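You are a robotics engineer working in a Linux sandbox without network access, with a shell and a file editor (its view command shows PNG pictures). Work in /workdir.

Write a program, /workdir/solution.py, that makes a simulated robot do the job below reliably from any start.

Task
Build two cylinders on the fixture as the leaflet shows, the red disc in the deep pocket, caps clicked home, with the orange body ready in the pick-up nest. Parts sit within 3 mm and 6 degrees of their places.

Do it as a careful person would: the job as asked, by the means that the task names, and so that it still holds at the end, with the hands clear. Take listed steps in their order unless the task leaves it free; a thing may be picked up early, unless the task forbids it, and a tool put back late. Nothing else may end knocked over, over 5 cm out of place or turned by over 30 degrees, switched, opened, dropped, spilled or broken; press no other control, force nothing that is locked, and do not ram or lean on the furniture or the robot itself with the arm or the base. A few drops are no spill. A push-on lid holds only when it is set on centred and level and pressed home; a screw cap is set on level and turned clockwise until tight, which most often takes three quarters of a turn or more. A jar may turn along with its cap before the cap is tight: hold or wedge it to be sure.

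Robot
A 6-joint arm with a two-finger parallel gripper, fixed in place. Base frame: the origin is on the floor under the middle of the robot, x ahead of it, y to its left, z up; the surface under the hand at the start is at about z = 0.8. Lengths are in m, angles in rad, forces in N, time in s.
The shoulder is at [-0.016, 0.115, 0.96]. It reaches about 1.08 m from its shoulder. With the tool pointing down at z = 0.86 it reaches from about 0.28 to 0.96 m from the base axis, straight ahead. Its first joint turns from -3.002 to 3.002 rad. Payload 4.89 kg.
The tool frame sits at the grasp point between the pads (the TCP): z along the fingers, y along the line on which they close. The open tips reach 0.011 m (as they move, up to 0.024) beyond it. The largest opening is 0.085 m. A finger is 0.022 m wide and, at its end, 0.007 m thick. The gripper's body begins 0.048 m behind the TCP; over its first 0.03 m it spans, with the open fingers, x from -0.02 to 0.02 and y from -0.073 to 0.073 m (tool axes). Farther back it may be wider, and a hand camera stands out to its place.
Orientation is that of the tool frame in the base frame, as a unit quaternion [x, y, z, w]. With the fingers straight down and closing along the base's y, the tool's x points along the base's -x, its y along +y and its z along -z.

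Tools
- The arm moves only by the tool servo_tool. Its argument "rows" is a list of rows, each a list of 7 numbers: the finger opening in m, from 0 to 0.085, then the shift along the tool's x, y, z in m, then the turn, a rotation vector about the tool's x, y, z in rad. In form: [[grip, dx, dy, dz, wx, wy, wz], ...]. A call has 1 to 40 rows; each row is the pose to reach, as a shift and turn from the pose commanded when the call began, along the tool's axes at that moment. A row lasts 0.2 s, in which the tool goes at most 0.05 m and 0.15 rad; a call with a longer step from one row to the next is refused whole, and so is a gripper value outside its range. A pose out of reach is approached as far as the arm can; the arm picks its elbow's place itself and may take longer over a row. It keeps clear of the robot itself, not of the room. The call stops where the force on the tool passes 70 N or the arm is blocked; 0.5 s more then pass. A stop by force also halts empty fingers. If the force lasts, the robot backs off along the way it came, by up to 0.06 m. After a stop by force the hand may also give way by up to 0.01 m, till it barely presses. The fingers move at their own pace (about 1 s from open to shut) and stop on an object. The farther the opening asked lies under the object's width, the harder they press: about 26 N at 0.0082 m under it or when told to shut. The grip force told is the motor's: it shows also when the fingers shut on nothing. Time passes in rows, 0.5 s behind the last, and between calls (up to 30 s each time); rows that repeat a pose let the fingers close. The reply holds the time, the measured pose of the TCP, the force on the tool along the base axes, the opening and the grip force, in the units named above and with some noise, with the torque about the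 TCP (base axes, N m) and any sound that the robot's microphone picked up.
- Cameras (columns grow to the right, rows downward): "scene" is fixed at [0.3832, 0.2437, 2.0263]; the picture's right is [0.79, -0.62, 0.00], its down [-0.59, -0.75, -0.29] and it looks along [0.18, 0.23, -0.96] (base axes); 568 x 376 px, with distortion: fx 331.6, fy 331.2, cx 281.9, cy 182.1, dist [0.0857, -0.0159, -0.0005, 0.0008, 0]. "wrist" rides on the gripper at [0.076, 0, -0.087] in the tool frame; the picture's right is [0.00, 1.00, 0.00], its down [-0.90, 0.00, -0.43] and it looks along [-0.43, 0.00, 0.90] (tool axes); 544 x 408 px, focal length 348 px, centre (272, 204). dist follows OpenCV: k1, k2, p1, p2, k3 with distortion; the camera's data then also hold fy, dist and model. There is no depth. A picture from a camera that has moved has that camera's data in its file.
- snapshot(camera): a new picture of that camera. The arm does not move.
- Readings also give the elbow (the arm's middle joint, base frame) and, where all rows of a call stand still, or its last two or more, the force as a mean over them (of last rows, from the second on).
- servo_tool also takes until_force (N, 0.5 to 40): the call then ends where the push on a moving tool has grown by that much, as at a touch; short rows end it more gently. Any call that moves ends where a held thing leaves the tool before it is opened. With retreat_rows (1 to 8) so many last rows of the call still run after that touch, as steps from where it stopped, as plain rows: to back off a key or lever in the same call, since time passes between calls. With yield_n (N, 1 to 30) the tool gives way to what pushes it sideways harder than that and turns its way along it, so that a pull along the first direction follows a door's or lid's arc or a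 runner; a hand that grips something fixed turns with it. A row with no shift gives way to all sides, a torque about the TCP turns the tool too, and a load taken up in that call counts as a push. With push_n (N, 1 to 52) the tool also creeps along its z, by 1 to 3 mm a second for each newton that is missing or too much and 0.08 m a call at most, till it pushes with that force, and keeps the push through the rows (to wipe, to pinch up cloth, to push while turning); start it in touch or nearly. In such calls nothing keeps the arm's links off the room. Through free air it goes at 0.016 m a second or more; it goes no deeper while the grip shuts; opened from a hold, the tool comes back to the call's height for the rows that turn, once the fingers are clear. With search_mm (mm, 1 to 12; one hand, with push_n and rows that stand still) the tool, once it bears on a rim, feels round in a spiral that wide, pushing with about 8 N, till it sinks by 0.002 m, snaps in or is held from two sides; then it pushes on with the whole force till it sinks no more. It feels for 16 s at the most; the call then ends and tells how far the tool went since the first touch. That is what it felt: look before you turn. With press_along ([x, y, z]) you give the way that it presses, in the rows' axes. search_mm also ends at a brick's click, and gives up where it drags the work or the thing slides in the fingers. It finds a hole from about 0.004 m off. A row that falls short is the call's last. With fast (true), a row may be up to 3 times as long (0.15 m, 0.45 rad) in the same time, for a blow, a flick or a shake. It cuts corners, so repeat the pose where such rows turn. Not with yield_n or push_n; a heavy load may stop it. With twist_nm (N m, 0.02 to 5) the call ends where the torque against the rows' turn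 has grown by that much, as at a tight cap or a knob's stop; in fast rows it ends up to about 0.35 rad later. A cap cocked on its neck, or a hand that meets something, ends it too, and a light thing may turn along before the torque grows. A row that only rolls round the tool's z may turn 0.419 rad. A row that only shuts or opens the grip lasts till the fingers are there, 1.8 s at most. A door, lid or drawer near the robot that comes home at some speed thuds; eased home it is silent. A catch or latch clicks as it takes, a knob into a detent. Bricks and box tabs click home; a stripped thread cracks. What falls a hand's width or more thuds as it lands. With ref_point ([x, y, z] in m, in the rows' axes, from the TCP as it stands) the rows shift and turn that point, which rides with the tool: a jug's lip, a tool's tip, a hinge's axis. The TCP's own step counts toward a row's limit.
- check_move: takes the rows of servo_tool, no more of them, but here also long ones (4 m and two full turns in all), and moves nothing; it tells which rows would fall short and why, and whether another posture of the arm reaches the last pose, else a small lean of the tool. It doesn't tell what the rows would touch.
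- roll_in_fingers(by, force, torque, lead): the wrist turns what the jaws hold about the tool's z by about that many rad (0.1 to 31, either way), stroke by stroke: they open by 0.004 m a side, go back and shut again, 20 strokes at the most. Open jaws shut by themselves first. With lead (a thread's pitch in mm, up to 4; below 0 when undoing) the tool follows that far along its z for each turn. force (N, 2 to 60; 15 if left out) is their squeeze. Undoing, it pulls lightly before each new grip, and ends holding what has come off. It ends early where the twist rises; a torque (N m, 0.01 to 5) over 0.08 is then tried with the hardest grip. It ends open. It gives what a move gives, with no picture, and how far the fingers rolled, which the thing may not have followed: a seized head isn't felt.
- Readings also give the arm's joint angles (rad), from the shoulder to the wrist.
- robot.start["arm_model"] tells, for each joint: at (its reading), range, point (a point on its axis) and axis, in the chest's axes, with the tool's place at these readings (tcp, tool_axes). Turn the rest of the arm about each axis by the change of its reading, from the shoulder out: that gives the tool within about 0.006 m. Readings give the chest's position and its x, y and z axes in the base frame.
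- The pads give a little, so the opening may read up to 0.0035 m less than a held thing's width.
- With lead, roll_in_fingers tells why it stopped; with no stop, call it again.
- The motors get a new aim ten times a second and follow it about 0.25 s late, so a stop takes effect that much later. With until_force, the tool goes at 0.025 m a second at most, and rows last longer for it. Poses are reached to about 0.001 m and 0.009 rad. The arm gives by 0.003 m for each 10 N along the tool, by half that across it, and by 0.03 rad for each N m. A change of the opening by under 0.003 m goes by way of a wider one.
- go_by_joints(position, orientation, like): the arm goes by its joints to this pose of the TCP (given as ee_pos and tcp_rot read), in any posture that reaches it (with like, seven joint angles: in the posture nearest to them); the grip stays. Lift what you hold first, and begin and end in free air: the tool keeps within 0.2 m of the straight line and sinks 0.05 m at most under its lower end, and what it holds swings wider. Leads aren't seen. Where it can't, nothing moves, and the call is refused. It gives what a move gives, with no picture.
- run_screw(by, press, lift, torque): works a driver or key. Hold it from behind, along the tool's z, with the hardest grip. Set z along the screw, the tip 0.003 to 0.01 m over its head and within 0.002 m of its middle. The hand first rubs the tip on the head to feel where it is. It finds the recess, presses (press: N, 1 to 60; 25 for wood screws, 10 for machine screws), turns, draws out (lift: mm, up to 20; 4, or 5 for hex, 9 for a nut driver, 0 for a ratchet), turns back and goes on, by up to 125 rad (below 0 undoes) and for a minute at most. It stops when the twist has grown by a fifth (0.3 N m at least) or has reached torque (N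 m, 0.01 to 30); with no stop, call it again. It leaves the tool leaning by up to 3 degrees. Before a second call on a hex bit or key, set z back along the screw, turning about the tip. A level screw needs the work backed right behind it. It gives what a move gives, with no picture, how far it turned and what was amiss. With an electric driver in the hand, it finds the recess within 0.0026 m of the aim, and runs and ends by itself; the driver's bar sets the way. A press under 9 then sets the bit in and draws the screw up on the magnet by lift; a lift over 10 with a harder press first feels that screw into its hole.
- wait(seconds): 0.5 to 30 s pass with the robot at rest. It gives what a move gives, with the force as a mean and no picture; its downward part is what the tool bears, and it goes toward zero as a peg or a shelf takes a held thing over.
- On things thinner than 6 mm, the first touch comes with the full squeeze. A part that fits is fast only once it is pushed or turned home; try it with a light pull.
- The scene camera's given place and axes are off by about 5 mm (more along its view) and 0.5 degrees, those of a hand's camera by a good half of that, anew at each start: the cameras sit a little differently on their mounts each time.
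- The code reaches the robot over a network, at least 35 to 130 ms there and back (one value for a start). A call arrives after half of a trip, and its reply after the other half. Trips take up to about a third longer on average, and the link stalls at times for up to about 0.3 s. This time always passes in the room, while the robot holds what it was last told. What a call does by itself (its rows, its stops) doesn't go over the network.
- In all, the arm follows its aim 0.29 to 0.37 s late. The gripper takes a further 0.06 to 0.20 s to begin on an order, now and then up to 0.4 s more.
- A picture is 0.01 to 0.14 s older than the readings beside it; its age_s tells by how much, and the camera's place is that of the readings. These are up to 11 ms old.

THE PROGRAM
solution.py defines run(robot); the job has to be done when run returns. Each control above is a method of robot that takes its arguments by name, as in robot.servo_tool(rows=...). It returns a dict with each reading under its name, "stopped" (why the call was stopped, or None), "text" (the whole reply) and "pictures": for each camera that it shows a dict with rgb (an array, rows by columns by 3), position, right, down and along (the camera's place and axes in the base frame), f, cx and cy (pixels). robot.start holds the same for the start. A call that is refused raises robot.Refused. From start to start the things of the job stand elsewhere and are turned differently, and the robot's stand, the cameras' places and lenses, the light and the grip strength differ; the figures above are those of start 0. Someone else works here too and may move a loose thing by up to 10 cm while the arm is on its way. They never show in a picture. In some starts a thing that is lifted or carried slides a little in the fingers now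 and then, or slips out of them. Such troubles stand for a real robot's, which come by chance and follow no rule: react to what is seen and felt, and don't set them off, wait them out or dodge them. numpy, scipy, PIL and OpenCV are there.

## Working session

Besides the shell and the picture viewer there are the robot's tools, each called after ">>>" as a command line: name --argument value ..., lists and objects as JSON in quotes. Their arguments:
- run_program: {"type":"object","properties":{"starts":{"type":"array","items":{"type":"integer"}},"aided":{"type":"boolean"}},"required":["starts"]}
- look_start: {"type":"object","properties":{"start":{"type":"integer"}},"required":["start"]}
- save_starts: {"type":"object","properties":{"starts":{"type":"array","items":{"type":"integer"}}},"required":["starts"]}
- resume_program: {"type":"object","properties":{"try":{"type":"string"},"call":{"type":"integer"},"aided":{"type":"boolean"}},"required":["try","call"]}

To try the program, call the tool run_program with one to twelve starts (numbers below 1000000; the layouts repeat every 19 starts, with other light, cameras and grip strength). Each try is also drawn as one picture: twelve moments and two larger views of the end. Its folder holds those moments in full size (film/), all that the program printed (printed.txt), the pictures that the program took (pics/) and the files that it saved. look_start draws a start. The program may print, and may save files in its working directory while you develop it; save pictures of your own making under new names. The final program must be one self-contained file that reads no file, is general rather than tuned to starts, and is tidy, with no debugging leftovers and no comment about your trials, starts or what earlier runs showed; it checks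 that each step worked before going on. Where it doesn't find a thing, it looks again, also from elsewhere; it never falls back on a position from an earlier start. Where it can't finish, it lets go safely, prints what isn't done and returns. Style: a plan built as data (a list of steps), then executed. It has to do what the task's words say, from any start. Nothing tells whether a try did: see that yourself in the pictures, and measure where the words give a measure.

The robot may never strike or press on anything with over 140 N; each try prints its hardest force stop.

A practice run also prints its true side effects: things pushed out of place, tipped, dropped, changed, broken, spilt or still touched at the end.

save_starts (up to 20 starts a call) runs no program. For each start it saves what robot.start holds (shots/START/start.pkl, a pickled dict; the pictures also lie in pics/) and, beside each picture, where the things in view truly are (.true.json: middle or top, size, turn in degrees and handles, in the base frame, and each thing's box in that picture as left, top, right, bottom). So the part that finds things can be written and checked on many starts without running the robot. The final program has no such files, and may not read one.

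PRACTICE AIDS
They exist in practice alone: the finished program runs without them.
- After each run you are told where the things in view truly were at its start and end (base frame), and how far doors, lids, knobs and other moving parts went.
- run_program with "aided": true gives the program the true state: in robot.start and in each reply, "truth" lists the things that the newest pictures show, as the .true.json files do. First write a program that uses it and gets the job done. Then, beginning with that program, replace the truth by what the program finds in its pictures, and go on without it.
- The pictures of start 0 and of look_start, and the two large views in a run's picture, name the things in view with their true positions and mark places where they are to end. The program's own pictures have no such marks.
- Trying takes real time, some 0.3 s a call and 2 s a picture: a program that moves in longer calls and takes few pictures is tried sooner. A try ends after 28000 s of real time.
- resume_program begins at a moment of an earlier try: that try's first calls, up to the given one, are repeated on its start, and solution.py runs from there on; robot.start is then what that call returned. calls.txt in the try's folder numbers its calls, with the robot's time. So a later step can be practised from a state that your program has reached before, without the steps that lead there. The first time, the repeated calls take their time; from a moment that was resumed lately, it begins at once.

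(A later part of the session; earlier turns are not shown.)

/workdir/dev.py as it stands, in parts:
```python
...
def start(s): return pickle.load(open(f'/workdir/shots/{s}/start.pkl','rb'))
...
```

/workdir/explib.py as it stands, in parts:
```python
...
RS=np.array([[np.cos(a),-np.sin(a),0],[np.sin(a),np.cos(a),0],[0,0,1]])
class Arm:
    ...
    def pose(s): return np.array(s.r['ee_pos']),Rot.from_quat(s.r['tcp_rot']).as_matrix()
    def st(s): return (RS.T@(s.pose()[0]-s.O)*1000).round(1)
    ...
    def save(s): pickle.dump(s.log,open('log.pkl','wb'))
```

>>> run_program --starts '[15]' --aided true

```text
start 15: the program ran to its end; ended at 186 s after 131 calls; force stops 0; side effects: none; picture: runs/006_start15/film.png
truly, at the start (base frame, m): red disc part middle [0.683, 0.393, 0.839], turned -45.0 degrees; wide white piston middle [0.517, 0.288, 0.816], turned -45.0 degrees; copper spring middle [0.482, 0.323, 0.813], turned -45.0 degrees; green practice body middle [0.441, 0.364, 0.819], turned -45.0 degrees; narrow brass piston middle [0.648, 0.156, 0.816], turned -45.0 degrees; copper spring middle [0.663, 0.121, 0.813], turned -27.0 degrees; orange practice body middle [0.725, 0.08, 0.819], turned -45.0 degrees; yellow practice cap middle [0.558, 0.247, 0.811], turned -45.0 degrees; yellow practice cap middle [0.607, 0.197, 0.811], turned -45.0 degrees; upper coils middle [0.482, 0.323, 0.821], slid to 0.0 (shut 0.0, open 0.008); practice parts rail middle [0.583, 0.222, 0.803], turned -45.0 degrees
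truly, at the end (base frame, m): red disc part middle [0.649, 0.427, 0.826], turned -46.0 degrees; wide white piston middle [0.649, 0.427, 0.825], turned -45.0 degrees; green practice body middle [0.441, 0.364, 0.819], turned -45.0 degrees; narrow brass piston middle [0.648, 0.156, 0.816], turned -45.0 degrees; copper spring middle [0.663, 0.121, 0.813], turned -27.0 degrees; orange practice body middle [0.725, 0.08, 0.819], turned -45.0 degrees; yellow practice cap middle [0.649, 0.428, 0.843], turned -45.0 degrees; yellow practice cap middle [0.607, 0.197, 0.811], turned -45.0 degrees; upper coils middle [0.818, 0.271, 0.929], slid to 0.0 (shut 0.0, open 0.008); spring feeder slide middle [0.809, 0.28, 0.826], slid to 0.0 (shut 0.0, open 0.066); practice parts rail middle [0.583, 0.222, 0.803], turned -45.0 degrees; upper coils middle [0.663, 0.121, 0.821], slid to 0.0 (shut 0.0, open 0.008); cap pusher middle [1.046, 0.295, 0.849], slid to 0.0 (shut 0.0, open 0.083); spare end cap middle [0.267, 0.602, 0.807], turned -45.0 degrees; tray of spare parts middle [0.285, 0.655, 0.806], turned -45.0 degrees
truly, parts that move: upper coils slides from 0 (shut) to 8 (open) mm: 0 at the start, 0 to 1.6 on the way, 0 at the end; spring feeder slide slides from 0 (shut) to 66 (open) mm: 0 at the start, 0 to 0 on the way, 0 at the end; cap pusher slides from 0 (shut) to 83 (open) mm: 0 at the start, 0 to 0 on the way, 0 at the end
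1 21.2 stop None []
   snap 31
go [-98.2, 191.75, 872.0] 0 t 160.0 p [-99.3 194.6 874.3] q [0.383, 0.924, -0.002, 0.001] F [0.7, -0.6, 0.4] [0.2, -0.19, -0.25] T [-0.01, 0.0, 0.04] w 0.0401 20.8 stop None []
   fine t 161.3 p [-98.7 191.2 870.8] q [0.383, 0.924, 0.004, 0.0] F [-0.4, -0.3, -0.3] [0.21, 0.1, -0.07] T [-0.01, 0.03, 0.0] w 0.0401 20.7 stop None []
   fine t 162.7 p [-98.2 192.3 872. ] q [0.383, 0.924, -0.002, 0.001] F [-0.2, -0.7, -0.3] [0.42, -0.04, -0.25] T [-0.04, 0.0, 0.03] w 0.0401 20.0 stop None []
   fine t 164.1 p [-98.4 191.3 873.2] q [0.383, 0.924, -0.002, 0.001] F [-0.1, -0.3, -0.3] [-0.18, 0.11, -0.18] T [0.0, 0.04, -0.01] w 0.0401 20.9 stop None []
   snap 32
lower 1.5 t 166.0 p [-99.5 191.6 872.2] q [0.383, 0.924, -0.002, 0.001] F [-0.3, -0.7, -0.7] [-0.05, 0.27, 0.02] T [0.0, 0.0, -0.01] w 0.0401 20.9 stop None []
lower 1.5 t 167.8 p [-98.6 192.1 869.8] q [0.383, 0.924, -0.002, 0.001] F [-0.5, 0.5, 0.1] [0.11, 0.09, -0.29] T [0.01, 0.0, 0.0] w 0.0401 20.8 stop None []
lower 1.5 t 169.6 p [-98.9 192.1 869.1] q [0.383, 0.924, -0.002, 0.001] F [-0.1, 0.6, 0.2] [-0.18, 0.0, -0.36] T [-0.01, -0.01, -0.02] w 0.0401 21.0 stop None []
lower 1.5 t 171.3 p [-98.8 192.  866.9] q [0.383, 0.924, -0.002, 0.001] F [0.3, -0.1, -0.2] [-0.11, -0.45, -0.18] T [0.0, 0.01, -0.03] w 0.0401 21.1 stop None []
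lower 1.5 t 173.1 p [-99.2 192.1 865.5] q [0.383, 0.924, -0.002, 0.001] F [0.5, -0.3, 0.4] [0.23, -0.17, 0.49] T [-0.01, -0.03, 0.02] w 0.0401 20.0 stop None []
lower 1.5 t 174.9 p [-99.4 192.2 864.6] q [0.383, 0.924, -0.002, 0.001] F [-0.8, 0.4, 2.5] [0.23, -0.24, 1.92] T [-0.01, 0.02, -0.02] w 0.0401 20.7 stop None []
lower 1.5 t 176.7 p [-99.3 192.3 864.5] q [0.383, 0.924, -0.001, 0.001] F [0.8, -0.3, 5.0] [-0.36, -0.18, 4.58] T [-0.01, -0.01, 0.04] w 0.0401 20.8 stop None []
lower 1.5 t 178.5 p [-99.3 192.5 864.4] q [0.383, 0.924, -0.001, 0.001] F [-0.9, -0.9, 8.8] [-0.73, -0.64, 8.58] T [0.02, 0.01, -0.05] w 0.0401 20.5 stop None []
lower 1.5 t 180.2 p [-99.2 192.3 864.3] q [0.383, 0.924, 0.0, 0.003] F [0.0, 0.0, 12.1] [0.1, 0.25, 12.0] T [0.02, 0.01, 0.02] w 0.0401 20.6 stop None []
   snap 33
grip 0.048 t 183.1 p [-99.3 192.2 864.6] q [0.383, 0.924, 0.0, 0.002] F [0.0, -0.7, -0.1] [0.05, -0.12, 0.3] T [0.04, 0.01, 0.0] w 0.0481 0.1 stop None []
   snap 34
go [-98.2, 191.75, 915] 0 t 185.4 p [-97.5 191.1 910.1] q [0.383, 0.924, -0.001, -0.003] F [0.1, 1.0, 0.6] [-0.15, -0.18, 0.16] T [-0.03, 0.03, -0.01] w 0.0481 0.1 stop None []
   snap 35
```

```bash
cd /workdir; grep -v snap runs/006_start15/printed.txt | sed 's/stop None \[\]//; s/ F \[[^]]*\]/ F/; s/ T \[[^]]*\]//' | head -100; F=($(ls runs/006_start15/pics/*wrist.png)); python3 - <<EOF
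from PIL import Image, ImageDraw
import glob
F=sorted(glob.glob('runs/006_start15/pics/*wrist.png'))[1:]
M=Image.new('RGB',(300*6,250*6))
for k,f in enumerate(F):
    im=Image.open(f).crop((122,100,422,350)); ImageDraw.Draw(im).text((3,3),str(k),fill=(255,0,255)); M.paste(im,(300*(k%6),250*(k//6)))
M.save('tmp/m.png')
EOF
```

```text
go [0, 0, 900] 90 t 3.1 p [-8.000e-01  3.700e+00  9.005e+02] q [-0.383, 0.924, -0.001, 0.0] F [0.77, -0.3, -0.57] w 0.0003 17.0 
   fine t 4.5 p [ 3.000e-01 -1.400e+00  9.005e+02] q [-0.383, 0.924, -0.001, 0.0] F [-0.07, -0.21, 0.33] w 0.0003 17.5 
   fine t 5.9 p [ 5.000e-01 -4.000e-01  9.006e+02] q [-0.383, 0.924, 0.003, -0.002] F [-0.16, 0.41, 0.46] w 0.0003 17.5 
   fine t 7.3 p [-4.00e-01 -4.00e-01  8.99e+02] q [-0.383, 0.924, 0.0, 0.004] F [0.1, -0.07, 0.24] w 0.0003 17.8 
   fine t 8.8 p [6.00e-01 0.00e+00 9.01e+02] q [-0.383, 0.924, -0.001, 0.0] F [0.15, -0.12, -0.06] w 0.0003 17.0 
go [0, 0, 845] 90 t 10.6 p [ 1.000e-01 -2.100e+00  8.416e+02] q [-0.383, 0.924, -0.001, 0.0] F [0.18, -0.12, -0.18] w 0.0003 17.7 
   fine t 12.0 p [-4.000e-01  1.000e+00  8.449e+02] q [-0.383, 0.924, -0.001, 0.0] F [0.1, 0.18, -0.14] w 0.0003 17.2 
   fine t 13.4 p [-5.00e-01 -1.00e-01  8.46e+02] q [-0.383, 0.924, 0.003, -0.002] F [-0.05, 0.13, -0.04] w 0.0003 17.3 
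   fine t 14.7 p [ 6.000e-01 -1.300e+00  8.453e+02] q [-0.383, 0.924, -0.001, 0.0] F [-0.39, -0.03, -0.08] w 0.0003 17.3 
   fine t 16.1 p [-5.000e-01  2.000e-01  8.452e+02] q [-0.383, 0.924, -0.001, 0.0] F [0.01, -0.22, -0.23] w 0.0003 17.3 
lower 20 t 21.0 p [-2.000e-01  2.000e-01  8.307e+02] q [-0.383, 0.924, -0.001, 0.0] F None w 0.0003 17.0 stop stopped in row 21: the force on the tool changed by as much as was asked; the commanded pose now lies on the row's line, as far along as the tool got ["stopped in row 21: the force on the tool changed by as much as was asked; the commanded pose now lies on the row's line, as far along as the tool got"]
wait t 22.6 p [-2.000e-01  2.000e-01  8.307e+02] q [-0.383, 0.924, -0.001, 0.0] F [-0.11, 0.01, 0.1] w 0.0003 17.1 
go [0, 0, 920] 90 t 24.6 p [  1.1   2.1 921.7] q [-0.379, 0.926, 0.003, 0.0] F [-0.36, 0.05, 0.41] w 0.0003 17.1 
go [-50.6, 191.2, 920] 0 t 28.8 p [-52.1 189.2 917.6] q [0.383, 0.924, -0.001, 0.001] F [0.25, 0.23, 0.13] w 0.0524 0.0 
   fine t 30.2 p [-50.1 191.1 919.5] q [0.383, 0.924, -0.001, 0.001] F [0.04, -0.19, 0.22] w 0.0524 0.1 
   fine t 31.6 p [-50.1 191.1 919.5] q [0.383, 0.924, -0.001, 0.001] F [-0.2, 0.15, 0.02] w 0.0524 0.0 
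   fine t 32.9 p [-50.7 190.8 920.8] q [0.379, 0.925, 0.0, -0.003] F [0.01, 0.16, 0.28] w 0.0524 0.0 
go [-50.6, 191.2, np.float64(862.529802941365)] 0 t 35.3 p [-52.5 192.5 864.2] q [0.383, 0.924, 0.002, 0.003] F [0.43, 0.11, -0.24] w 0.0524 0.1 
   fine t 36.6 p [-50.4 191.3 862.2] q [0.383, 0.924, 0.001, -0.004] F [0.05, -0.11, -0.05] w 0.0524 0.2 
   fine t 38.0 p [-49.8 192.2 862.2] q [0.383, 0.924, -0.002, 0.0] F [0.02, 0.07, -0.04] w 0.0524 0.0 
   fine t 39.4 p [-51.1 191.3 863. ] q [0.384, 0.924, 0.002, 0.003] F [-0.07, 0.08, -0.07] w 0.0524 0.1 
grip 0.03 t 41.3 p [-51.1 191.1 863.1] q [0.384, 0.924, 0.002, 0.003] F [0.23, 0.04, 0.16] w 0.0396 21.2 
go [-50.6, 191.2, 900] 0 t 43.4 p [-51.5 192.1 899.2] q [0.384, 0.924, -0.002, 0.0] F [0.09, -0.03, 0.03] w 0.0396 20.8 
go [-98.2, 191.75, 900] 0 t 45.8 p [-97.4 190.1 899.7] q [0.379, 0.925, -0.001, -0.003] F [-0.07, 0.3, -0.49] w 0.0396 21.5 
   fine t 47.2 p [-97.3 192.1 899.7] q [0.383, 0.924, 0.001, 0.003] F [0.05, 0.06, -0.07] w 0.0396 20.9 
go [-98.2, 191.75, 869] 0 t 49.3 p [-98.4 191.6 869.5] q [0.384, 0.924, 0.003, -0.002] F [-0.11, -0.02, -0.2] w 0.0396 20.9 
   fine t 50.7 p [-98.5 191.6 868.2] q [0.383, 0.924, -0.003, 0.001] F [-0.24, 0.22, -0.39] w 0.0396 21.1 
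   fine t 52.4 p [-98.6 191.3 868.9] q [0.383, 0.924, 0.0, 0.002] F [0.0, 0.0, -0.42] w 0.0396 21.5 
   fine t 53.8 p [-97.2 191.4 870.3] q [0.383, 0.924, -0.001, -0.003] F [-0.07, -0.03, -0.13] w 0.0396 21.6 
lower 25 t 58.8 p [-97.5 192.1 852.7] q [0.383, 0.924, 0.001, -0.003] F None w 0.0396 21.5 stop stopped in row 21: the force on the tool changed by as much as was asked; the commanded pose now lies on the row's line, as far along as the tool got ["stopped in row 21: the force on the tool changed by as much as was asked; the commanded pose now lies on the row's line, as far along as the tool got"]
wait t 60.5 p [-97.5 192.1 852.7] q [0.384, 0.924, 0.001, -0.003] F [-0.14, 0.16, 0.16] w 0.0396 21.0 
grip 0.048 t 62.4 p [-97.5 192.1 852.7] q [0.384, 0.924, 0.001, -0.003] F [0.0, -0.08, -0.08] w 0.0481 0.1 
go [-98.2, 191.75, 915] 0 t 64.9 p [-99.7 192.6 915.4] q [0.384, 0.924, 0.0, 0.001] F [0.2, 0.1, 0.17] w 0.0481 0.0 
go [-93.7, -0.2, 915] 0 t 67.4 p [-9.230e+01 -5.000e-01  9.136e+02] q [0.384, 0.924, -0.001, 0.002] F [-0.5, -0.63, -0.21] w 0.03 0.0 
go [-93.7, -0.2, 870] 0 t 69.2 p [-9.200e+01 -2.000e-01  8.706e+02] q [0.38, 0.925, 0.001, -0.002] F [0.15, 0.12, -0.45] w 0.03 0.1 
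   fine t 70.6 p [-9.400e+01  1.000e-01  8.708e+02] q [0.383, 0.924, -0.001, 0.001] F [0.0, 0.05, 0.0] w 0.03 0.0 
   fine t 72.0 p [-9.400e+01  1.000e-01  8.708e+02] q [0.383, 0.924, -0.001, 0.001] F [0.16, 0.25, 0.13] w 0.03 0.0 
go [-93.7, -0.2, np.float64(843.0175201196827)] 0 t 74.1 p [-94.6  -1.7 843.2] q [0.384, 0.924, 0.0, -0.004] F [0.1, -0.03, -0.02] w 0.03 0.0 
   fine t 75.5 p [-9.400e+01 -2.000e-01  8.432e+02] q [0.383, 0.924, 0.002, 0.002] F [-0.1, 0.4, 0.17] w 0.03 0.0 
   fine t 76.9 p [-9.310e+01  6.000e-01  8.425e+02] q [0.379, 0.926, -0.002, 0.0] F [-0.3, -0.07, -0.04] w 0.03 0.1 
   fine t 78.3 p [-9.430e+01 -4.000e-01  8.436e+02] q [0.383, 0.924, -0.002, 0.0] F [-0.35, -0.06, 0.11] w 0.03 0.0 
grip 0.0 t 80.4 p [-9.430e+01 -5.000e-01  8.438e+02] q [0.383, 0.924, 0.002, 0.002] F [0.07, 0.16, 0.51] w 0.0079 22.7 
go [-93.7, -0.2, 920] 0 t 83.1 p [-9.230e+01 -9.000e-01  9.188e+02] q [0.383, 0.924, -0.001, -0.004] F [-0.28, -0.13, 0.18] w 0.0079 22.9 
go [-98.2, 191.75, 920] 0 t 86.1 p [-97.1 192.1 921.2] q [0.384, 0.924, 0.001, 0.003] F [0.2, 0.34, -0.21] w 0.0079 22.5 
go [-98.2, 191.75, 877] 0 t 88.2 p [-96.7 192.4 877.4] q [0.383, 0.924, 0.002, -0.001] F [0.23, 0.12, -0.03] w 0.0079 22.6 
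   fine t 89.6 p [-99.3 191.6 876.4] q [0.384, 0.924, -0.004, 0.001] F [0.03, -0.16, -0.01] w 0.0079 22.9 
   fine t 91.0 p [-98.4 190.4 876.3] q [0.384, 0.924, 0.002, -0.001] F [-0.02, 0.25, -0.23] w 0.0079 23.2 
   fine t 92.4 p [-99.2 191.7 876.5] q [0.384, 0.924, 0.002, -0.001] F [-0.21, 0.24, 0.25] w 0.0079 23.1 
lower 12 t 96.1 p [-99.6 192.1 865.3] q [0.384, 0.924, 0.002, -0.001] F [-0.05, 0.11, -0.33] w 0.0079 22.7 
grip 0.016 t 97.8 p [-99.6 192.1 865.3] q [0.379, 0.925, 0.002, -0.001] F [-0.28, 0.07, -0.01] w 0.0152 0.1 
go [-98.2, 191.75, 915] 0 t 100.2 p [-97.  193.6 914. ] q [0.384, 0.924, -0.004, -0.001] F [-0.33, 0.22, 0.0] w 0.0295 0.0 
go [-143.7, -0.2, 915] 0 t 102.8 p [-143.9   -1.9  914.2] q [0.383, 0.924, 0.001, 0.001] F [-0.65, -0.52, -0.18] w 0.0281 0.1 
go [-143.7, -0.2, 870] 0 t 104.5 p [-1.433e+02  1.000e-01  8.705e+02] q [0.383, 0.924, 0.001, 0.001] F [0.0, 0.14, -0.08] w 0.0281 0.1 
   fine t 105.9 p [-1.442e+02  2.000e-01  8.703e+02] q [0.383, 0.924, 0.001, 0.001] F [-0.11, 0.14, -0.17] w 0.0281 0.0 
   fine t 107.3 p [-1.442e+02  3.000e-01  8.696e+02] q [0.383, 0.924, -0.003, 0.0] F [-0.14, 0.02, -0.17] w 0.0281 0.1 
go [-143.7, -0.2, np.float64(844.0908417227652)] 0 t 109.4 p [-1.439e+02  4.000e-01  8.451e+02] q [0.383, 0.924, 0.0, 0.001] F [0.12, -0.07, -0.11] w 0.0281 0.0 
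   fine t 110.8 p [-1.440e+02 -7.000e-01  8.432e+02] q [0.383, 0.924, 0.002, -0.003] F [-0.16, 0.06, 0.0] w 0.0281 0.0 
   fine t 112.2 p [-1.439e+02  6.000e-01  8.442e+02] q [0.383, 0.924, 0.001, 0.001] F [0.0, -0.01, -0.07] w 0.0281 0.1 
   fine t 113.6 p [-1.442e+02 -5.000e-01  8.444e+02] q [0.383, 0.924, 0.001, 0.001] F [-0.02, -0.08, 0.12] w 0.0281 0.0 
grip 0.008 t 115.6 p [-1.442e+02 -5.000e-01  8.444e+02] q [0.383, 0.924, 0.001, 0.001] F [-0.08, 0.11, 0.18] w 0.0159 18.1 
go [-143.7, -0.2, 920] 0 t 118.4 p [-144.2   -1.3  918.9] q [0.384, 0.924, -0.003, 0.0] F [-0.09, -0.22, 0.52] w 0.0159 17.9 
go [-98.2, 191.75, 920] 0 t 121.3 p [-98.9 190.8 918.9] q [0.379, 0.925, -0.001, 0.0] F [0.36, 0.36, -0.03] w 0.0159 17.0 
go [-98.2, 191.75, 878] 0 t 123.4 p [-97.9 192.5 879. ] q [0.383, 0.924, 0.001, -0.002] F [0.23, 0.25, 0.12] w 0.0159 17.1 
   fine t 124.8 p [-97.9 192.5 879.1] q [0.383, 0.924, -0.001, 0.002] F [-0.03, 0.03, -0.24] w 0.0159 16.8 
   fine t 126.2 p [-97.9 192.8 877. ] q [0.384, 0.923, 0.001, -0.002] F [-0.01, 0.16, 0.0] w 0.0159 16.7 
   fine t 127.6 p [-98.1 191.6 877.9] q [0.384, 0.924, -0.001, 0.002] F [0.24, -0.09, 0.21] w 0.0159 17.2 
lower 13 t 131.5 p [-99.2 191.6 866.6] q [0.384, 0.924, -0.001, 0.002] F [-0.22, -0.08, 0.28] w 0.0159 16.7 
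grip 0.024 t 133.9 p [-99.2 191.6 866.6] q [0.384, 0.924, -0.001, 0.002] F [0.09, -0.06, 0.12] w 0.024 0.0 
go [-98.2, 191.75, 915] 0 t 136.2 p [-97.4 191.8 913.9] q [0.379, 0.925, 0.002, -0.002] F [0.1, 0.12, 0.21] w 0.0303 0.1 
go [-35.55, -0.25, 915] 0 t 138.9 p [-3.560e+01  6.000e-01  9.156e+02] q [0.383, 0.924, 0.001, 0.001] F [-0.47, -0.49, 0.01] w 0.0518 0.1 
go [-35.55, -0.25, 870] 0 t 140.8 p [-3.570e+01  8.000e-01  8.716e+02] q [0.383, 0.924, -0.002, 0.0] F [0.34, 0.31, -0.04] w 0.0518 0.1 
   fine t 142.2 p [-34.9  -1.6 869.4] q [0.383, 0.924, -0.002, 0.0] F [0.16, 0.05, 0.06] w 0.0518 0.0 
   fine t 143.6 p [-3.490e+01 -6.000e-01  8.694e+02] q [0.383, 0.924, 0.002, 0.002] F [0.04, -0.08, -0.2] w 0.0518 0.0 
go [-35.55, -0.25, np.float64(834.029802941365)] 0 t 145.9 p [-3.680e+01 -1.000e-01  8.327e+02] q [0.383, 0.924, 0.003, -0.002] F [0.18, -0.1, -0.13] w 0.0518 0.0 
   fine t 147.2 p [-3.580e+01 -1.000e-01  8.338e+02] q [0.383, 0.924, -0.002, -0.001] F [0.03, 0.08, 0.22] w 0.0518 0.0 
   fine t 148.6 p [-3.590e+01 -4.000e-01  8.338e+02] q [0.383, 0.924, 0.001, 0.002] F [-0.41, -0.11, -0.27] w 0.0518 0.1 
   fine t 150.0 p [-3.560e+01 -4.000e-01  8.349e+02] q [0.383, 0.924, -0.002, -0.001] F [-0.12, 0.31, 0.24] w 0.0518 0.1 
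grip 0.03 t 151.9 p [-3.560e+01 -4.000e-01  8.349e+02] q [0.383, 0.924, -0.002, -0.001] F [0.03, -0.21, 0.19] w 0.0401 21.0 
go [-35.55, -0.25, 920] 0 t 154.7 p [-3.540e+01 -7.000e-01  9.199e+02] q [0.383, 0.924, 0.001, 0.002] F [-0.31, -0.44, 0.08] w 0.0401 21.1 
go [-98.2, 191.75, 920] 0 t 157.6 p [-96.2 188.8 918.1] q [0.383, 0.924, 0.0, -0.003] F [0.45, 0.1, 0.07] w 0.0401 21.2 
go [-98.2, 191.75, 872.0] 0 t 160.0 p [-99.3 194.6 874.3] q [0.383, 0.924, -0.002, 0.001] F [0.2, -0.19, -0.25] w 0.0401 20.8 
   fine t 161.3 p [-98.7 191.2 870.8] q [0.383, 0.924, 0.004, 0.0] F [0.21, 0.1, -0.07] w 0.0401 20.7 
   fine t 162.7 p [-98.2 192.3 872. ] q [0.383, 0.924, -0.002, 0.001] F [0.42, -0.04, -0.25] w 0.0401 20.0 
   fine t 164.1 p [-98.4 191.3 873.2] q [0.383, 0.924, -0.002, 0.001] F [-0.18, 0.11, -0.18] w 0.0401 20.9 
lower 1.5 t 166.0 p [-99.5 191.6 872.2] q [0.383, 0.924, -0.002, 0.001] F [-0.05, 0.27, 0.02] w 0.0401 20.9 
lower 1.5 t 167.8 p [-98.6 192.1 869.8] q [0.383, 0.924, -0.002, 0.001] F [0.11, 0.09, -0.29] w 0.0401 20.8 
lower 1.5 t 169.6 p [-98.9 192.1 869.1] q [0.383, 0.924, -0.002, 0.001] F [-0.18, 0.0, -0.36] w 0.0401 21.0 
lower 1.5 t 171.3 p [-98.8 192.  866.9] q [0.383, 0.924, -0.002, 0.001] F [-0.11, -0.45, -0.18] w 0.0401 21.1 
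lower 1.5 t 173.1 p [-99.2 192.1 865.5] q [0.383, 0.924, -0.002, 0.001] F [0.23, -0.17, 0.49] w 0.0401 20.0 
lower 1.5 t 174.9 p [-99.4 192.2 864.6] q [0.383, 0.924, -0.002, 0.001] F [0.23, -0.24, 1.92] w 0.0401 20.7 
lower 1.5 t 176.7 p [-99.3 192.3 864.5] q [0.383, 0.924, -0.001, 0.001] F [-0.36, -0.18, 4.58] w 0.0401 20.8 
lower 1.5 t 178.5 p [-99.3 192.5 864.4] q [0.383, 0.924, -0.001, 0.001] F [-0.73, -0.64, 8.58] w 0.0401 20.5 
lower 1.5 t 180.2 p [-99.2 192.3 864.3] q [0.383, 0.924, 0.0, 0.003] F [0.1, 0.25, 12.0] w 0.0401 20.6 
grip 0.048 t 183.1 p [-99.3 192.2 864.6] q [0.383, 0.924, 0.0, 0.002] F [0.05, -0.12, 0.3] w 0.0481 0.1 
go [-98.2, 191.75, 915] 0 t 185.4 p [-97.5 191.1 910.1] q [0.383, 0.924, -0.001, -0.003] F [-0.15, -0.18, 0.16] w 0.0481 0.1 
```

View /workdir/tmp/m.png

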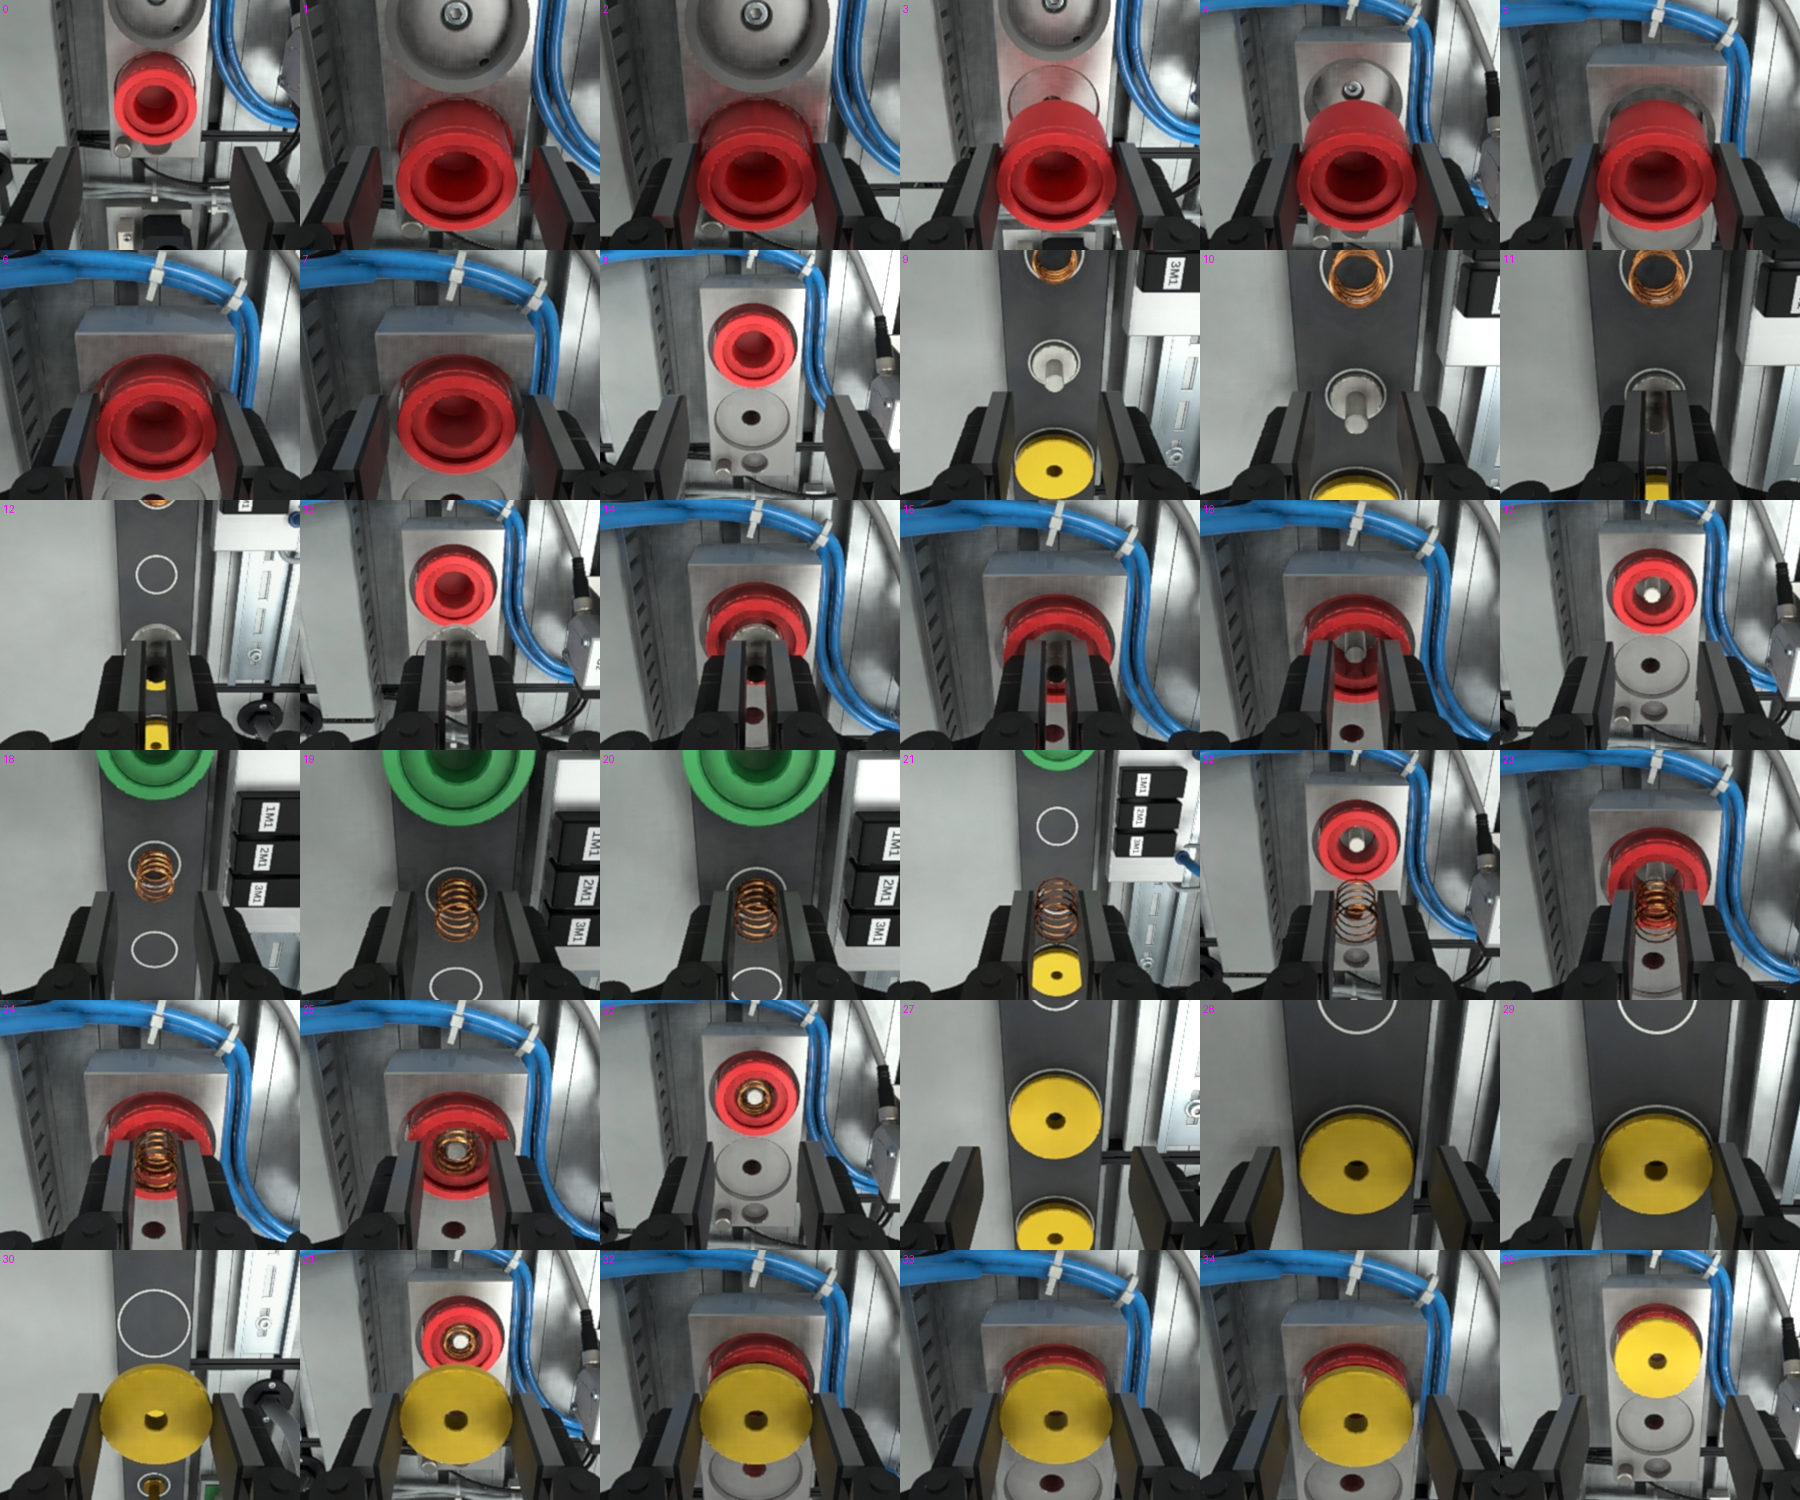

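```bash
cd /workdir; cat > exp.py <<'EOF'
def run(robot):
    A=Arm(robot,[0.583,0.222,0])
    cp=np.array(robot.start['ee_pos']); cR=Rot.from_quat(robot.start['tcp_rot']).as_matrix()
    S={'p':cp,'R':cR}; out=[]
    def go(p,yaw,step=0.04,hold=3,tag='',ease=False,**kw):
        R=RS@Rot.from_euler('z',yaw,degrees=True).as_matrix()@np.diag([-1,1,-1]); P=A.O+RS@(np.array(p)/1000)
        d=S['R'].T@(P-S['p']); w=Rot.from_matrix(S['R'].T@R).as_rotvec()
        n=int(max(np.linalg.norm(d)/step,np.linalg.norm(w)/0.12))+1
        s=np.arange(1,n+1)/n
        rows=[[0.05,*(d*k),*(w*k)] for k in s]; rows+=[rows[-1]]*hold
        A.r=robot.servo_tool(rows=rows,**kw); S['p']=P;S['R']=R; show(p,R,tag)
    def show(p,R,tag):
        e=Rot.from_matrix(A.pose()[1]@R.T).as_rotvec()
        print(tag,np.round(p,2),'err',(A.st()-p).round(1),(RS.T@e*1000).round(0),A.r['joint angles'],A.r['time_s']); out.append((tag,p,R,A.r))
    np.set_printoptions(suppress=True)
    T=np.array([-98,192,920.])
    go(T,0,tag='first')
    for i in range(5): A.r=robot.wait(seconds=0.5); show(T,S['R'],' wait')
    for d in ([30,0,0],[-30,0,0],[0,30,0],[0,-30,0],[0,0,30],[0,0,-20],[0,0,30],[0,0,30]):
        go(T+d,0,step=0.02,tag='away'); go(T,0,step=0.02,tag='back'); A.r=robot.wait(seconds=1.5); show(T,S['R'],' wait')
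    for i in range(2):
        go(T+[0,0,30],0,step=0.02,tag='away'); go(T,0,step=0.002,tag='slow')
    for k in list(range(1,9))+list(range(7,-5,-1)): go(T+[0.4*k,0,0],0,hold=1,tag='x')
    go(T,0)
    for k in list(range(1,9))+list(range(7,-5,-1)): go(T+[0,0.4*k,0],0,hold=1,tag='y')
    go(T,0)
    for k in range(1,21): go(T-[0,0,0.5*k],0,hold=1,tag='z')
    pickle.dump((robot.start['arm_model'],out),open('log.pkl','wb'))
EOF
cat explib.py exp.py > solution.py
```

```text
(no output)
```

>>> run_program --starts '[15]' --aided true

```text
start 15: the program ran to its end; ended at 142 s after 96 calls; force stops 0; side effects: none; picture: runs/007_start15/film.png
truly, at the start (base frame, m): red disc part middle [0.683, 0.393, 0.839], turned -45.0 degrees; wide white piston middle [0.517, 0.288, 0.816], turned -45.0 degrees; copper spring middle [0.482, 0.323, 0.813], turned -45.0 degrees; green practice body middle [0.441, 0.364, 0.819], turned -45.0 degrees; narrow brass piston middle [0.648, 0.156, 0.816], turned -45.0 degrees; copper spring middle [0.663, 0.121, 0.813], turned -27.0 degrees; orange practice body middle [0.725, 0.08, 0.819], turned -45.0 degrees; yellow practice cap middle [0.558, 0.247, 0.811], turned -45.0 degrees; yellow practice cap middle [0.607, 0.197, 0.811], turned -45.0 degrees; upper coils middle [0.482, 0.323, 0.821], slid to 0.0 (shut 0.0, open 0.008); practice parts rail middle [0.583, 0.222, 0.803], turned -45.0 degrees
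truly, at the end (base frame, m): red disc part middle [0.683, 0.393, 0.839], turned -45.0 degrees; wide white piston middle [0.517, 0.288, 0.816], turned -45.0 degrees; green practice body middle [0.441, 0.364, 0.819], turned -45.0 degrees; narrow brass piston middle [0.648, 0.156, 0.816], turned -45.0 degrees; copper spring middle [0.663, 0.121, 0.813], turned -27.0 degrees; orange practice body middle [0.725, 0.08, 0.819], turned -45.0 degrees; yellow practice cap middle [0.558, 0.247, 0.811], turned -45.0 degrees; yellow practice cap middle [0.607, 0.197, 0.811], turned -45.0 degrees; upper coils middle [0.482, 0.323, 0.821], slid to 0.0 (shut 0.0, open 0.008); upper coils middle [0.818, 0.271, 0.929], slid to 0.0 (shut 0.0, open 0.008); spring feeder slide middle [0.809, 0.28, 0.826], slid to 0.0 (shut 0.0, open 0.066); practice parts rail middle [0.583, 0.222, 0.803], turned -45.0 degrees; upper coils middle [0.663, 0.121, 0.821], slid to 0.0 (shut 0.0, open 0.008); cap pusher middle [1.046, 0.295, 0.849], slid to 0.0 (shut 0.0, open 0.083); spare end cap middle [0.267, 0.602, 0.807], turned -45.0 degrees; tray of spare parts middle [0.285, 0.655, 0.806], turned -45.0 degrees
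truly, parts that move: upper coils slides from 0 (shut) to 8 (open) mm: 0 at the start, 0 to 0 on the way, 0 at the end; spring feeder slide slides from 0 (shut) to 66 (open) mm: 0 at the start, 0 to 0 on the way, 0 at the end; cap pusher slides from 0 (shut) to 83 (open) mm: 0 at the start, 0 to 0 on the way, 0 at the end
-0.1] [1. 3. 4.] [0.442, 0.628, 0.0, 1.314, 1.944, 1.569, 1.223] 114.0
y [-98.  190.8 920. ] err [-0.4  0.2  0.2] [1. 3. 4.] [0.442, 0.625, 0.0, 1.318, 1.946, 1.569, 1.223] 115.2
y [-98.  190.4 920. ] err [0.8 0.4 0.9] [4. 2. 4.] [0.44, 0.625, 0.0, 1.318, 1.944, 1.569, 1.222] 116.4
 [-98. 192. 920.] err [ 0.5 -0.2  0.5] [1. 3. 4.] [0.44, 0.627, 0.0, 1.314, 1.943, 1.569, 1.223] 118.0
z [-98.  192.  919.5] err [-0.4  0.2  0. ] [1. 3. 4.] [0.442, 0.628, 0.0, 1.314, 1.944, 1.569, 1.223] 119.1
z [-98. 192. 919.] err [-0.5  1.3  0.6] [1. 3. 4.] [0.442, 0.63, 0.0, 1.311, 1.943, 1.569, 1.225] 120.4
z [-98.  192.  918.5] err [-0.3  1.   0. ] [1. 3. 4.] [0.442, 0.632, 0.0, 1.312, 1.946, 1.569, 1.225] 121.6
z [-98. 192. 918.] err [-0.3  1.   0.6] [1. 3. 4.] [0.442, 0.632, 0.0, 1.312, 1.946, 1.569, 1.225] 122.8
z [-98.  192.  917.5] err [-0.3  1.   1. ] [1. 3. 4.] [0.442, 0.632, 0.0, 1.312, 1.946, 1.569, 1.225] 124.0
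z [-98. 192. 917.] err [0.3 1.  0.9] [1. 3. 4.] [0.442, 0.632, 0.0, 1.312, 1.946, 1.569, 1.223] 125.1
z [-98.  192.  916.5] err [0.2 1.1 1.5] [1. 3. 4.] [0.442, 0.632, 0.0, 1.312, 1.946, 1.569, 1.223] 126.3
z [-98. 192. 916.] err [ 1.1 -0.2  0.8] [1. 3. 4.] [0.44, 0.63, 0.0, 1.318, 1.95, 1.569, 1.222] 127.5
z [-98.  192.  915.5] err [ 1.1 -0.1  0.3] [1. 3. 4.] [0.44, 0.632, 0.0, 1.319, 1.953, 1.569, 1.222] 128.7
z [-98. 192. 915.] err [ 0.   0.3 -0.2] [1. 3. 4.] [0.442, 0.632, 0.0, 1.321, 1.955, 1.569, 1.223] 129.9
z [-98.  192.  914.5] err [0.  0.3 0.4] [1. 3. 4.] [0.442, 0.632, 0.0, 1.321, 1.955, 1.569, 1.223] 131.1
z [-98. 192. 914.] err [-0.2  0.  -0.1] [1. 3. 4.] [0.442, 0.634, 0.0, 1.323, 1.957, 1.569, 1.223] 132.3
z [-98.  192.  913.5] err [-0.2  0.   0.5] [1. 3. 4.] [0.442, 0.634, 0.0, 1.321, 1.957, 1.569, 1.223] 133.5
z [-98. 192. 913.] err [ 0.1 -0.1 -0.1] [1. 3. 4.] [0.442, 0.634, 0.0, 1.323, 1.958, 1.569, 1.223] 134.7
z [-98.  192.  912.5] err [ 0.1 -0.1 -0.7] [1. 3. 4.] [0.442, 0.635, 0.0, 1.325, 1.962, 1.569, 1.223] 135.9
z [-98. 192. 912.] err [ 0.8 -1.1 -0.9] [4. 2. 4.] [0.44, 0.634, 0.0, 1.328, 1.963, 1.569, 1.222] 137.1
z [-98.  192.  911.5] err [ 0.8 -1.1 -0.5] [1. 3. 4.] [0.44, 0.634, 0.0, 1.328, 1.963, 1.569, 1.222] 138.3
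z [-98. 192. 911.] err [-0.1 -0.2 -0.5] [4. 2. 4.] [0.442, 0.637, 0.0, 1.326, 1.963, 1.569, 1.223] 139.6
z [-98.  192.  910.5] err [-0.1 -0.2  0. ] [1. 3. 4.] [0.442, 0.637, 0.0, 1.326, 1.963, 1.569, 1.223] 140.8
z [-98. 192. 910.] err [-0.1 -0.2  0.5] [1. 3. 4.] [0.442, 0.637, 0.0, 1.326, 1.963, 1.569, 1.223] 142.0
```

```bash
cd /workdir; head -58 runs/007_start15/printed.txt | sed 's/  */ /g'
```

```text
first [-98. 192. 920.] err [-0.4 2. -0.7] [1. 3. 4.] [0.442, 0.632, 0.0, 1.307, 1.943, 1.569, 1.225] 3.5
 wait [-98. 192. 920.] err [-0.3 2. -0.6] [1. 3. 4.] [0.442, 0.632, 0.0, 1.307, 1.943, 1.569, 1.225] 4.7
 wait [-98. 192. 920.] err [-0.3 2. -0.6] [1. 3. 4.] [0.442, 0.632, 0.0, 1.307, 1.943, 1.569, 1.225] 5.9
 wait [-98. 192. 920.] err [-0.3 2. -0.6] [1. 3. 4.] [0.442, 0.632, 0.0, 1.307, 1.943, 1.569, 1.225] 7.1
 wait [-98. 192. 920.] err [-0.3 2. -0.6] [1. 3. 4.] [0.442, 0.632, 0.0, 1.307, 1.943, 1.569, 1.225] 8.2
 wait [-98. 192. 920.] err [-0.3 2. -0.6] [1. 3. 4.] [0.442, 0.632, 0.0, 1.307, 1.943, 1.569, 1.225] 9.4
away [-68. 192. 920.] err [0. 0.3 1.3] [4. 2. 4.] [0.401, 0.639, 0.0, 1.292, 1.932, 1.569, 1.185] 11.2
back [-98. 192. 920.] err [ 0.3 -0.3 0. ] [1. 3. 4.] [0.44, 0.627, 0.0, 1.314, 1.944, 1.569, 1.223] 12.9
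 wait [-98. 192. 920.] err [ 0.3 -0.3 0. ] [1. 3. 4.] [0.44, 0.627, 0.0, 1.314, 1.944, 1.569, 1.223] 15.1
away [-128. 192. 920.] err [ 0.6 -0.7 -0.7] [1. 3. 4.] [0.48, 0.618, 0.0, 1.333, 1.953, 1.569, 1.262] 16.9
back [-98. 192. 920.] err [ 0. -0.1 -0.4] [1. 3. 4.] [0.442, 0.628, 0.0, 1.316, 1.944, 1.569, 1.223] 18.7
 wait [-98. 192. 920.] err [ 0. -0.1 -0.3] [1. 3. 4.] [0.442, 0.628, 0.0, 1.316, 1.944, 1.569, 1.223] 20.8
away [-98. 222. 920.] err [ 0.8 -1. -1.6] [4. 2. 4.] [0.454, 0.696, 0.0, 1.199, 1.899, 1.569, 1.236] 22.6
back [-98. 192. 920.] err [ 0.3 -0.2 -0.8] [1. 3. 4.] [0.44, 0.628, 0.0, 1.316, 1.946, 1.569, 1.223] 24.4
 wait [-98. 192. 920.] err [ 0.3 -0.1 -0.8] [1. 3. 4.] [0.44, 0.628, 0.0, 1.314, 1.946, 1.569, 1.223] 26.5
away [-98. 162. 920.] err [-0.4 -0.2 -0.2] [1. 3. 4.] [0.426, 0.56, 0.0, 1.426, 1.988, 1.569, 1.21] 28.3
back [-98. 192. 920.] err [ 1.3 -1.2 0.8] [1. 3. 4.] [0.438, 0.625, 0.0, 1.316, 1.943, 1.569, 1.222] 30.1
 wait [-98. 192. 920.] err [ 1.3 -1.2 0.9] [1. 3. 4.] [0.438, 0.625, 0.0, 1.316, 1.943, 1.569, 1.222] 32.2
away [-98. 192. 950.] err [-1.1 -0.7 0.2] [1. 3. 4.] [0.442, 0.6, 0.0, 1.278, 1.88, 1.569, 1.223] 34.0
back [-98. 192. 920.] err [0. 0.8 0.2] [1. 3. 4.] [0.442, 0.628, 0.0, 1.312, 1.943, 1.569, 1.223] 35.7
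 wait [-98. 192. 920.] err [0. 0.8 0.3] [1. 3. 4.] [0.442, 0.628, 0.0, 1.311, 1.943, 1.569, 1.223] 37.9
away [-98. 192. 900.] err [0.3 0.9 0.7] [1. 3. 4.] [0.442, 0.648, 0.0, 1.333, 1.983, 1.569, 1.223] 39.6
back [-98. 192. 920.] err [-0.9 1.2 0.1] [1. 3. 4.] [0.443, 0.63, 0.0, 1.311, 1.943, 1.569, 1.225] 41.4
 wait [-98. 192. 920.] err [-0.9 1.2 0.1] [1. 3. 4.] [0.443, 0.63, 0.0, 1.311, 1.943, 1.569, 1.225] 43.6
away [-98. 192. 950.] err [ 0.6 -0.1 -0.8] [1. 3. 4.] [0.44, 0.604, 0.0, 1.274, 1.88, 1.569, 1.222] 45.4
back [-98. 192. 920.] err [ 1.8 -1.1 0.4] [1. 3. 4.] [0.438, 0.625, 0.0, 1.316, 1.944, 1.569, 1.22] 47.2
 wait [-98. 192. 920.] err [ 1.7 -1.1 0.5] [1. 3. 4.] [0.438, 0.625, 0.0, 1.316, 1.944, 1.569, 1.22] 49.3
away [-98. 192. 950.] err [-0.6 -1.6 1.7] [1. 3. 4.] [0.442, 0.597, 0.0, 1.278, 1.878, 1.569, 1.223] 51.1
back [-98. 192. 920.] err [-0.4 -0.5 2.4] [1. 3. 4.] [0.442, 0.625, 0.0, 1.312, 1.939, 1.569, 1.223] 52.9
 wait [-98. 192. 920.] err [-0.5 -0.4 2.4] [1. 3. 4.] [0.442, 0.625, 0.0, 1.312, 1.939, 1.569, 1.223] 55.0
away [-98. 192. 950.] err [0.1 1.1 1.8] [1. 3. 4.] [0.442, 0.604, 0.0, 1.267, 1.873, 1.569, 1.223] 57.0
slow [-98. 192. 920.] err [ 0.9 -1.2 0.4] [1. 3. 4.] [0.44, 0.625, 0.0, 1.318, 1.944, 1.569, 1.222] 61.4
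away [-98. 192. 950.] err [-1.3 -0.6 0. ] [1. 3. 4.] [0.443, 0.602, 0.0, 1.276, 1.88, 1.569, 1.225] 63.1
slow [-98. 192. 920.] err [ 0.1 -0.1 0.8] [1. 3. 4.] [0.442, 0.627, 0.0, 1.312, 1.943, 1.569, 1.223] 67.5
x [-97.6 192. 920. ] err [-1.4 0.1 0.7] [1. 3. 4.] [0.442, 0.627, 0.0, 1.314, 1.943, 1.569, 1.225] 68.7
x [-97.2 192. 920. ] err [-1.8 0.1 0.7] [1. 3. 4.] [0.442, 0.627, 0.0, 1.314, 1.943, 1.569, 1.225] 69.9
x [-96.8 192. 920. ] err [ 0. -0.4 -0.1] [1. 3. 4.] [0.44, 0.628, 0.0, 1.314, 1.944, 1.569, 1.222] 71.1
x [-96.4 192. 920. ] err [-0.5 -0.4 0. ] [1. 3. 4.] [0.44, 0.628, 0.0, 1.314, 1.944, 1.569, 1.222] 72.3
x [-96. 192. 920.] err [ 0.3 -0.4 -0.2] [1. 3. 4.] [0.438, 0.628, 0.0, 1.314, 1.944, 1.569, 1.22] 73.4
x [-95.6 192. 920. ] err [-0.1 -0.4 -0.2] [1. 3. 4.] [0.438, 0.628, 0.0, 1.314, 1.944, 1.569, 1.22] 74.6
x [-95.2 192. 920. ] err [-0.5 -0.4 -0.2] [1. 3. 4.] [0.438, 0.628, 0.0, 1.314, 1.944, 1.569, 1.22] 75.8
x [-94.8 192. 920. ] err [-0.3 -0.4 -0.4] [1. 3. 4.] [0.436, 0.628, 0.0, 1.314, 1.944, 1.569, 1.22] 77.0
x [-95.2 192. 920. ] err [ 0.1 -0.4 -0.4] [1. 3. 4.] [0.436, 0.628, 0.0, 1.314, 1.944, 1.569, 1.22] 78.2
x [-95.6 192. 920. ] err [-0.6 -0.3 -0.4] [1. 3. 4.] [0.438, 0.628, 0.0, 1.314, 1.944, 1.569, 1.22] 79.3
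x [-96. 192. 920.] err [ 0. -0.4 -1.3] [1. 3. 4.] [0.438, 0.628, 0.0, 1.316, 1.946, 1.569, 1.22] 80.5
x [-96.4 192. 920. ] err [-0.3 -0.2 -0.7] [1. 3. 4.] [0.44, 0.628, 0.0, 1.314, 1.944, 1.569, 1.222] 81.7
x [-96.8 192. 920. ] err [ 0.1 -0.3 0.4] [1. 3. 4.] [0.44, 0.627, 0.0, 1.314, 1.943, 1.569, 1.222] 82.9
x [-97.2 192. 920. ] err [-0.5 0. 0.3] [1. 3. 4.] [0.442, 0.627, 0.0, 1.314, 1.943, 1.569, 1.223] 84.0
x [-97.6 192. 920. ] err [ 0. -0.1 0.3] [1. 3. 4.] [0.44, 0.627, 0.0, 1.314, 1.943, 1.569, 1.223] 85.2
x [-98. 192. 920.] err [0.5 0. 0.3] [1. 3. 4.] [0.44, 0.627, 0.0, 1.314, 1.943, 1.569, 1.223] 86.4
x [-98.4 192. 920. ] err [ 0.8 -0.1 0.3] [1. 3. 4.] [0.44, 0.627, 0.0, 1.314, 1.943, 1.569, 1.223] 87.6
x [-98.8 192. 920. ] err [0. 0. 0.3] [1. 3. 4.] [0.442, 0.627, 0.0, 1.314, 1.943, 1.569, 1.225] 88.8
x [-99.2 192. 920. ] err [ 0.5 -0.1 0.3] [1. 3. 4.] [0.442, 0.627, 0.0, 1.314, 1.943, 1.569, 1.225] 89.9
x [-99.6 192. 920. ] err [-0.2 1.1 0.4] [1. 3. 4.] [0.443, 0.63, 0.0, 1.311, 1.941, 1.569, 1.227] 91.1
 [-98. 192. 920.] err [-0.8 0.1 0.2] [1. 3. 4.] [0.442, 0.627, 0.0, 1.314, 1.943, 1.569, 1.225] 92.7
y [-98. 192.4 920. ] err [0.3 0.4 0.2] [1. 3. 4.] [0.442, 0.63, 0.0, 1.311, 1.941, 1.569, 1.223] 93.9
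y [-98. 192.8 920. ] err [ 0.2 -0.1 0.2] [1. 3. 4.] [0.442, 0.63, 0.0, 1.311, 1.943, 1.569, 1.223] 95.1
y [-98. 193.2 920. ] err [ 0.2 -0.5 0.2] [1. 3. 4.] [0.442, 0.63, 0.0, 1.311, 1.943, 1.569, 1.223] 96.2
```

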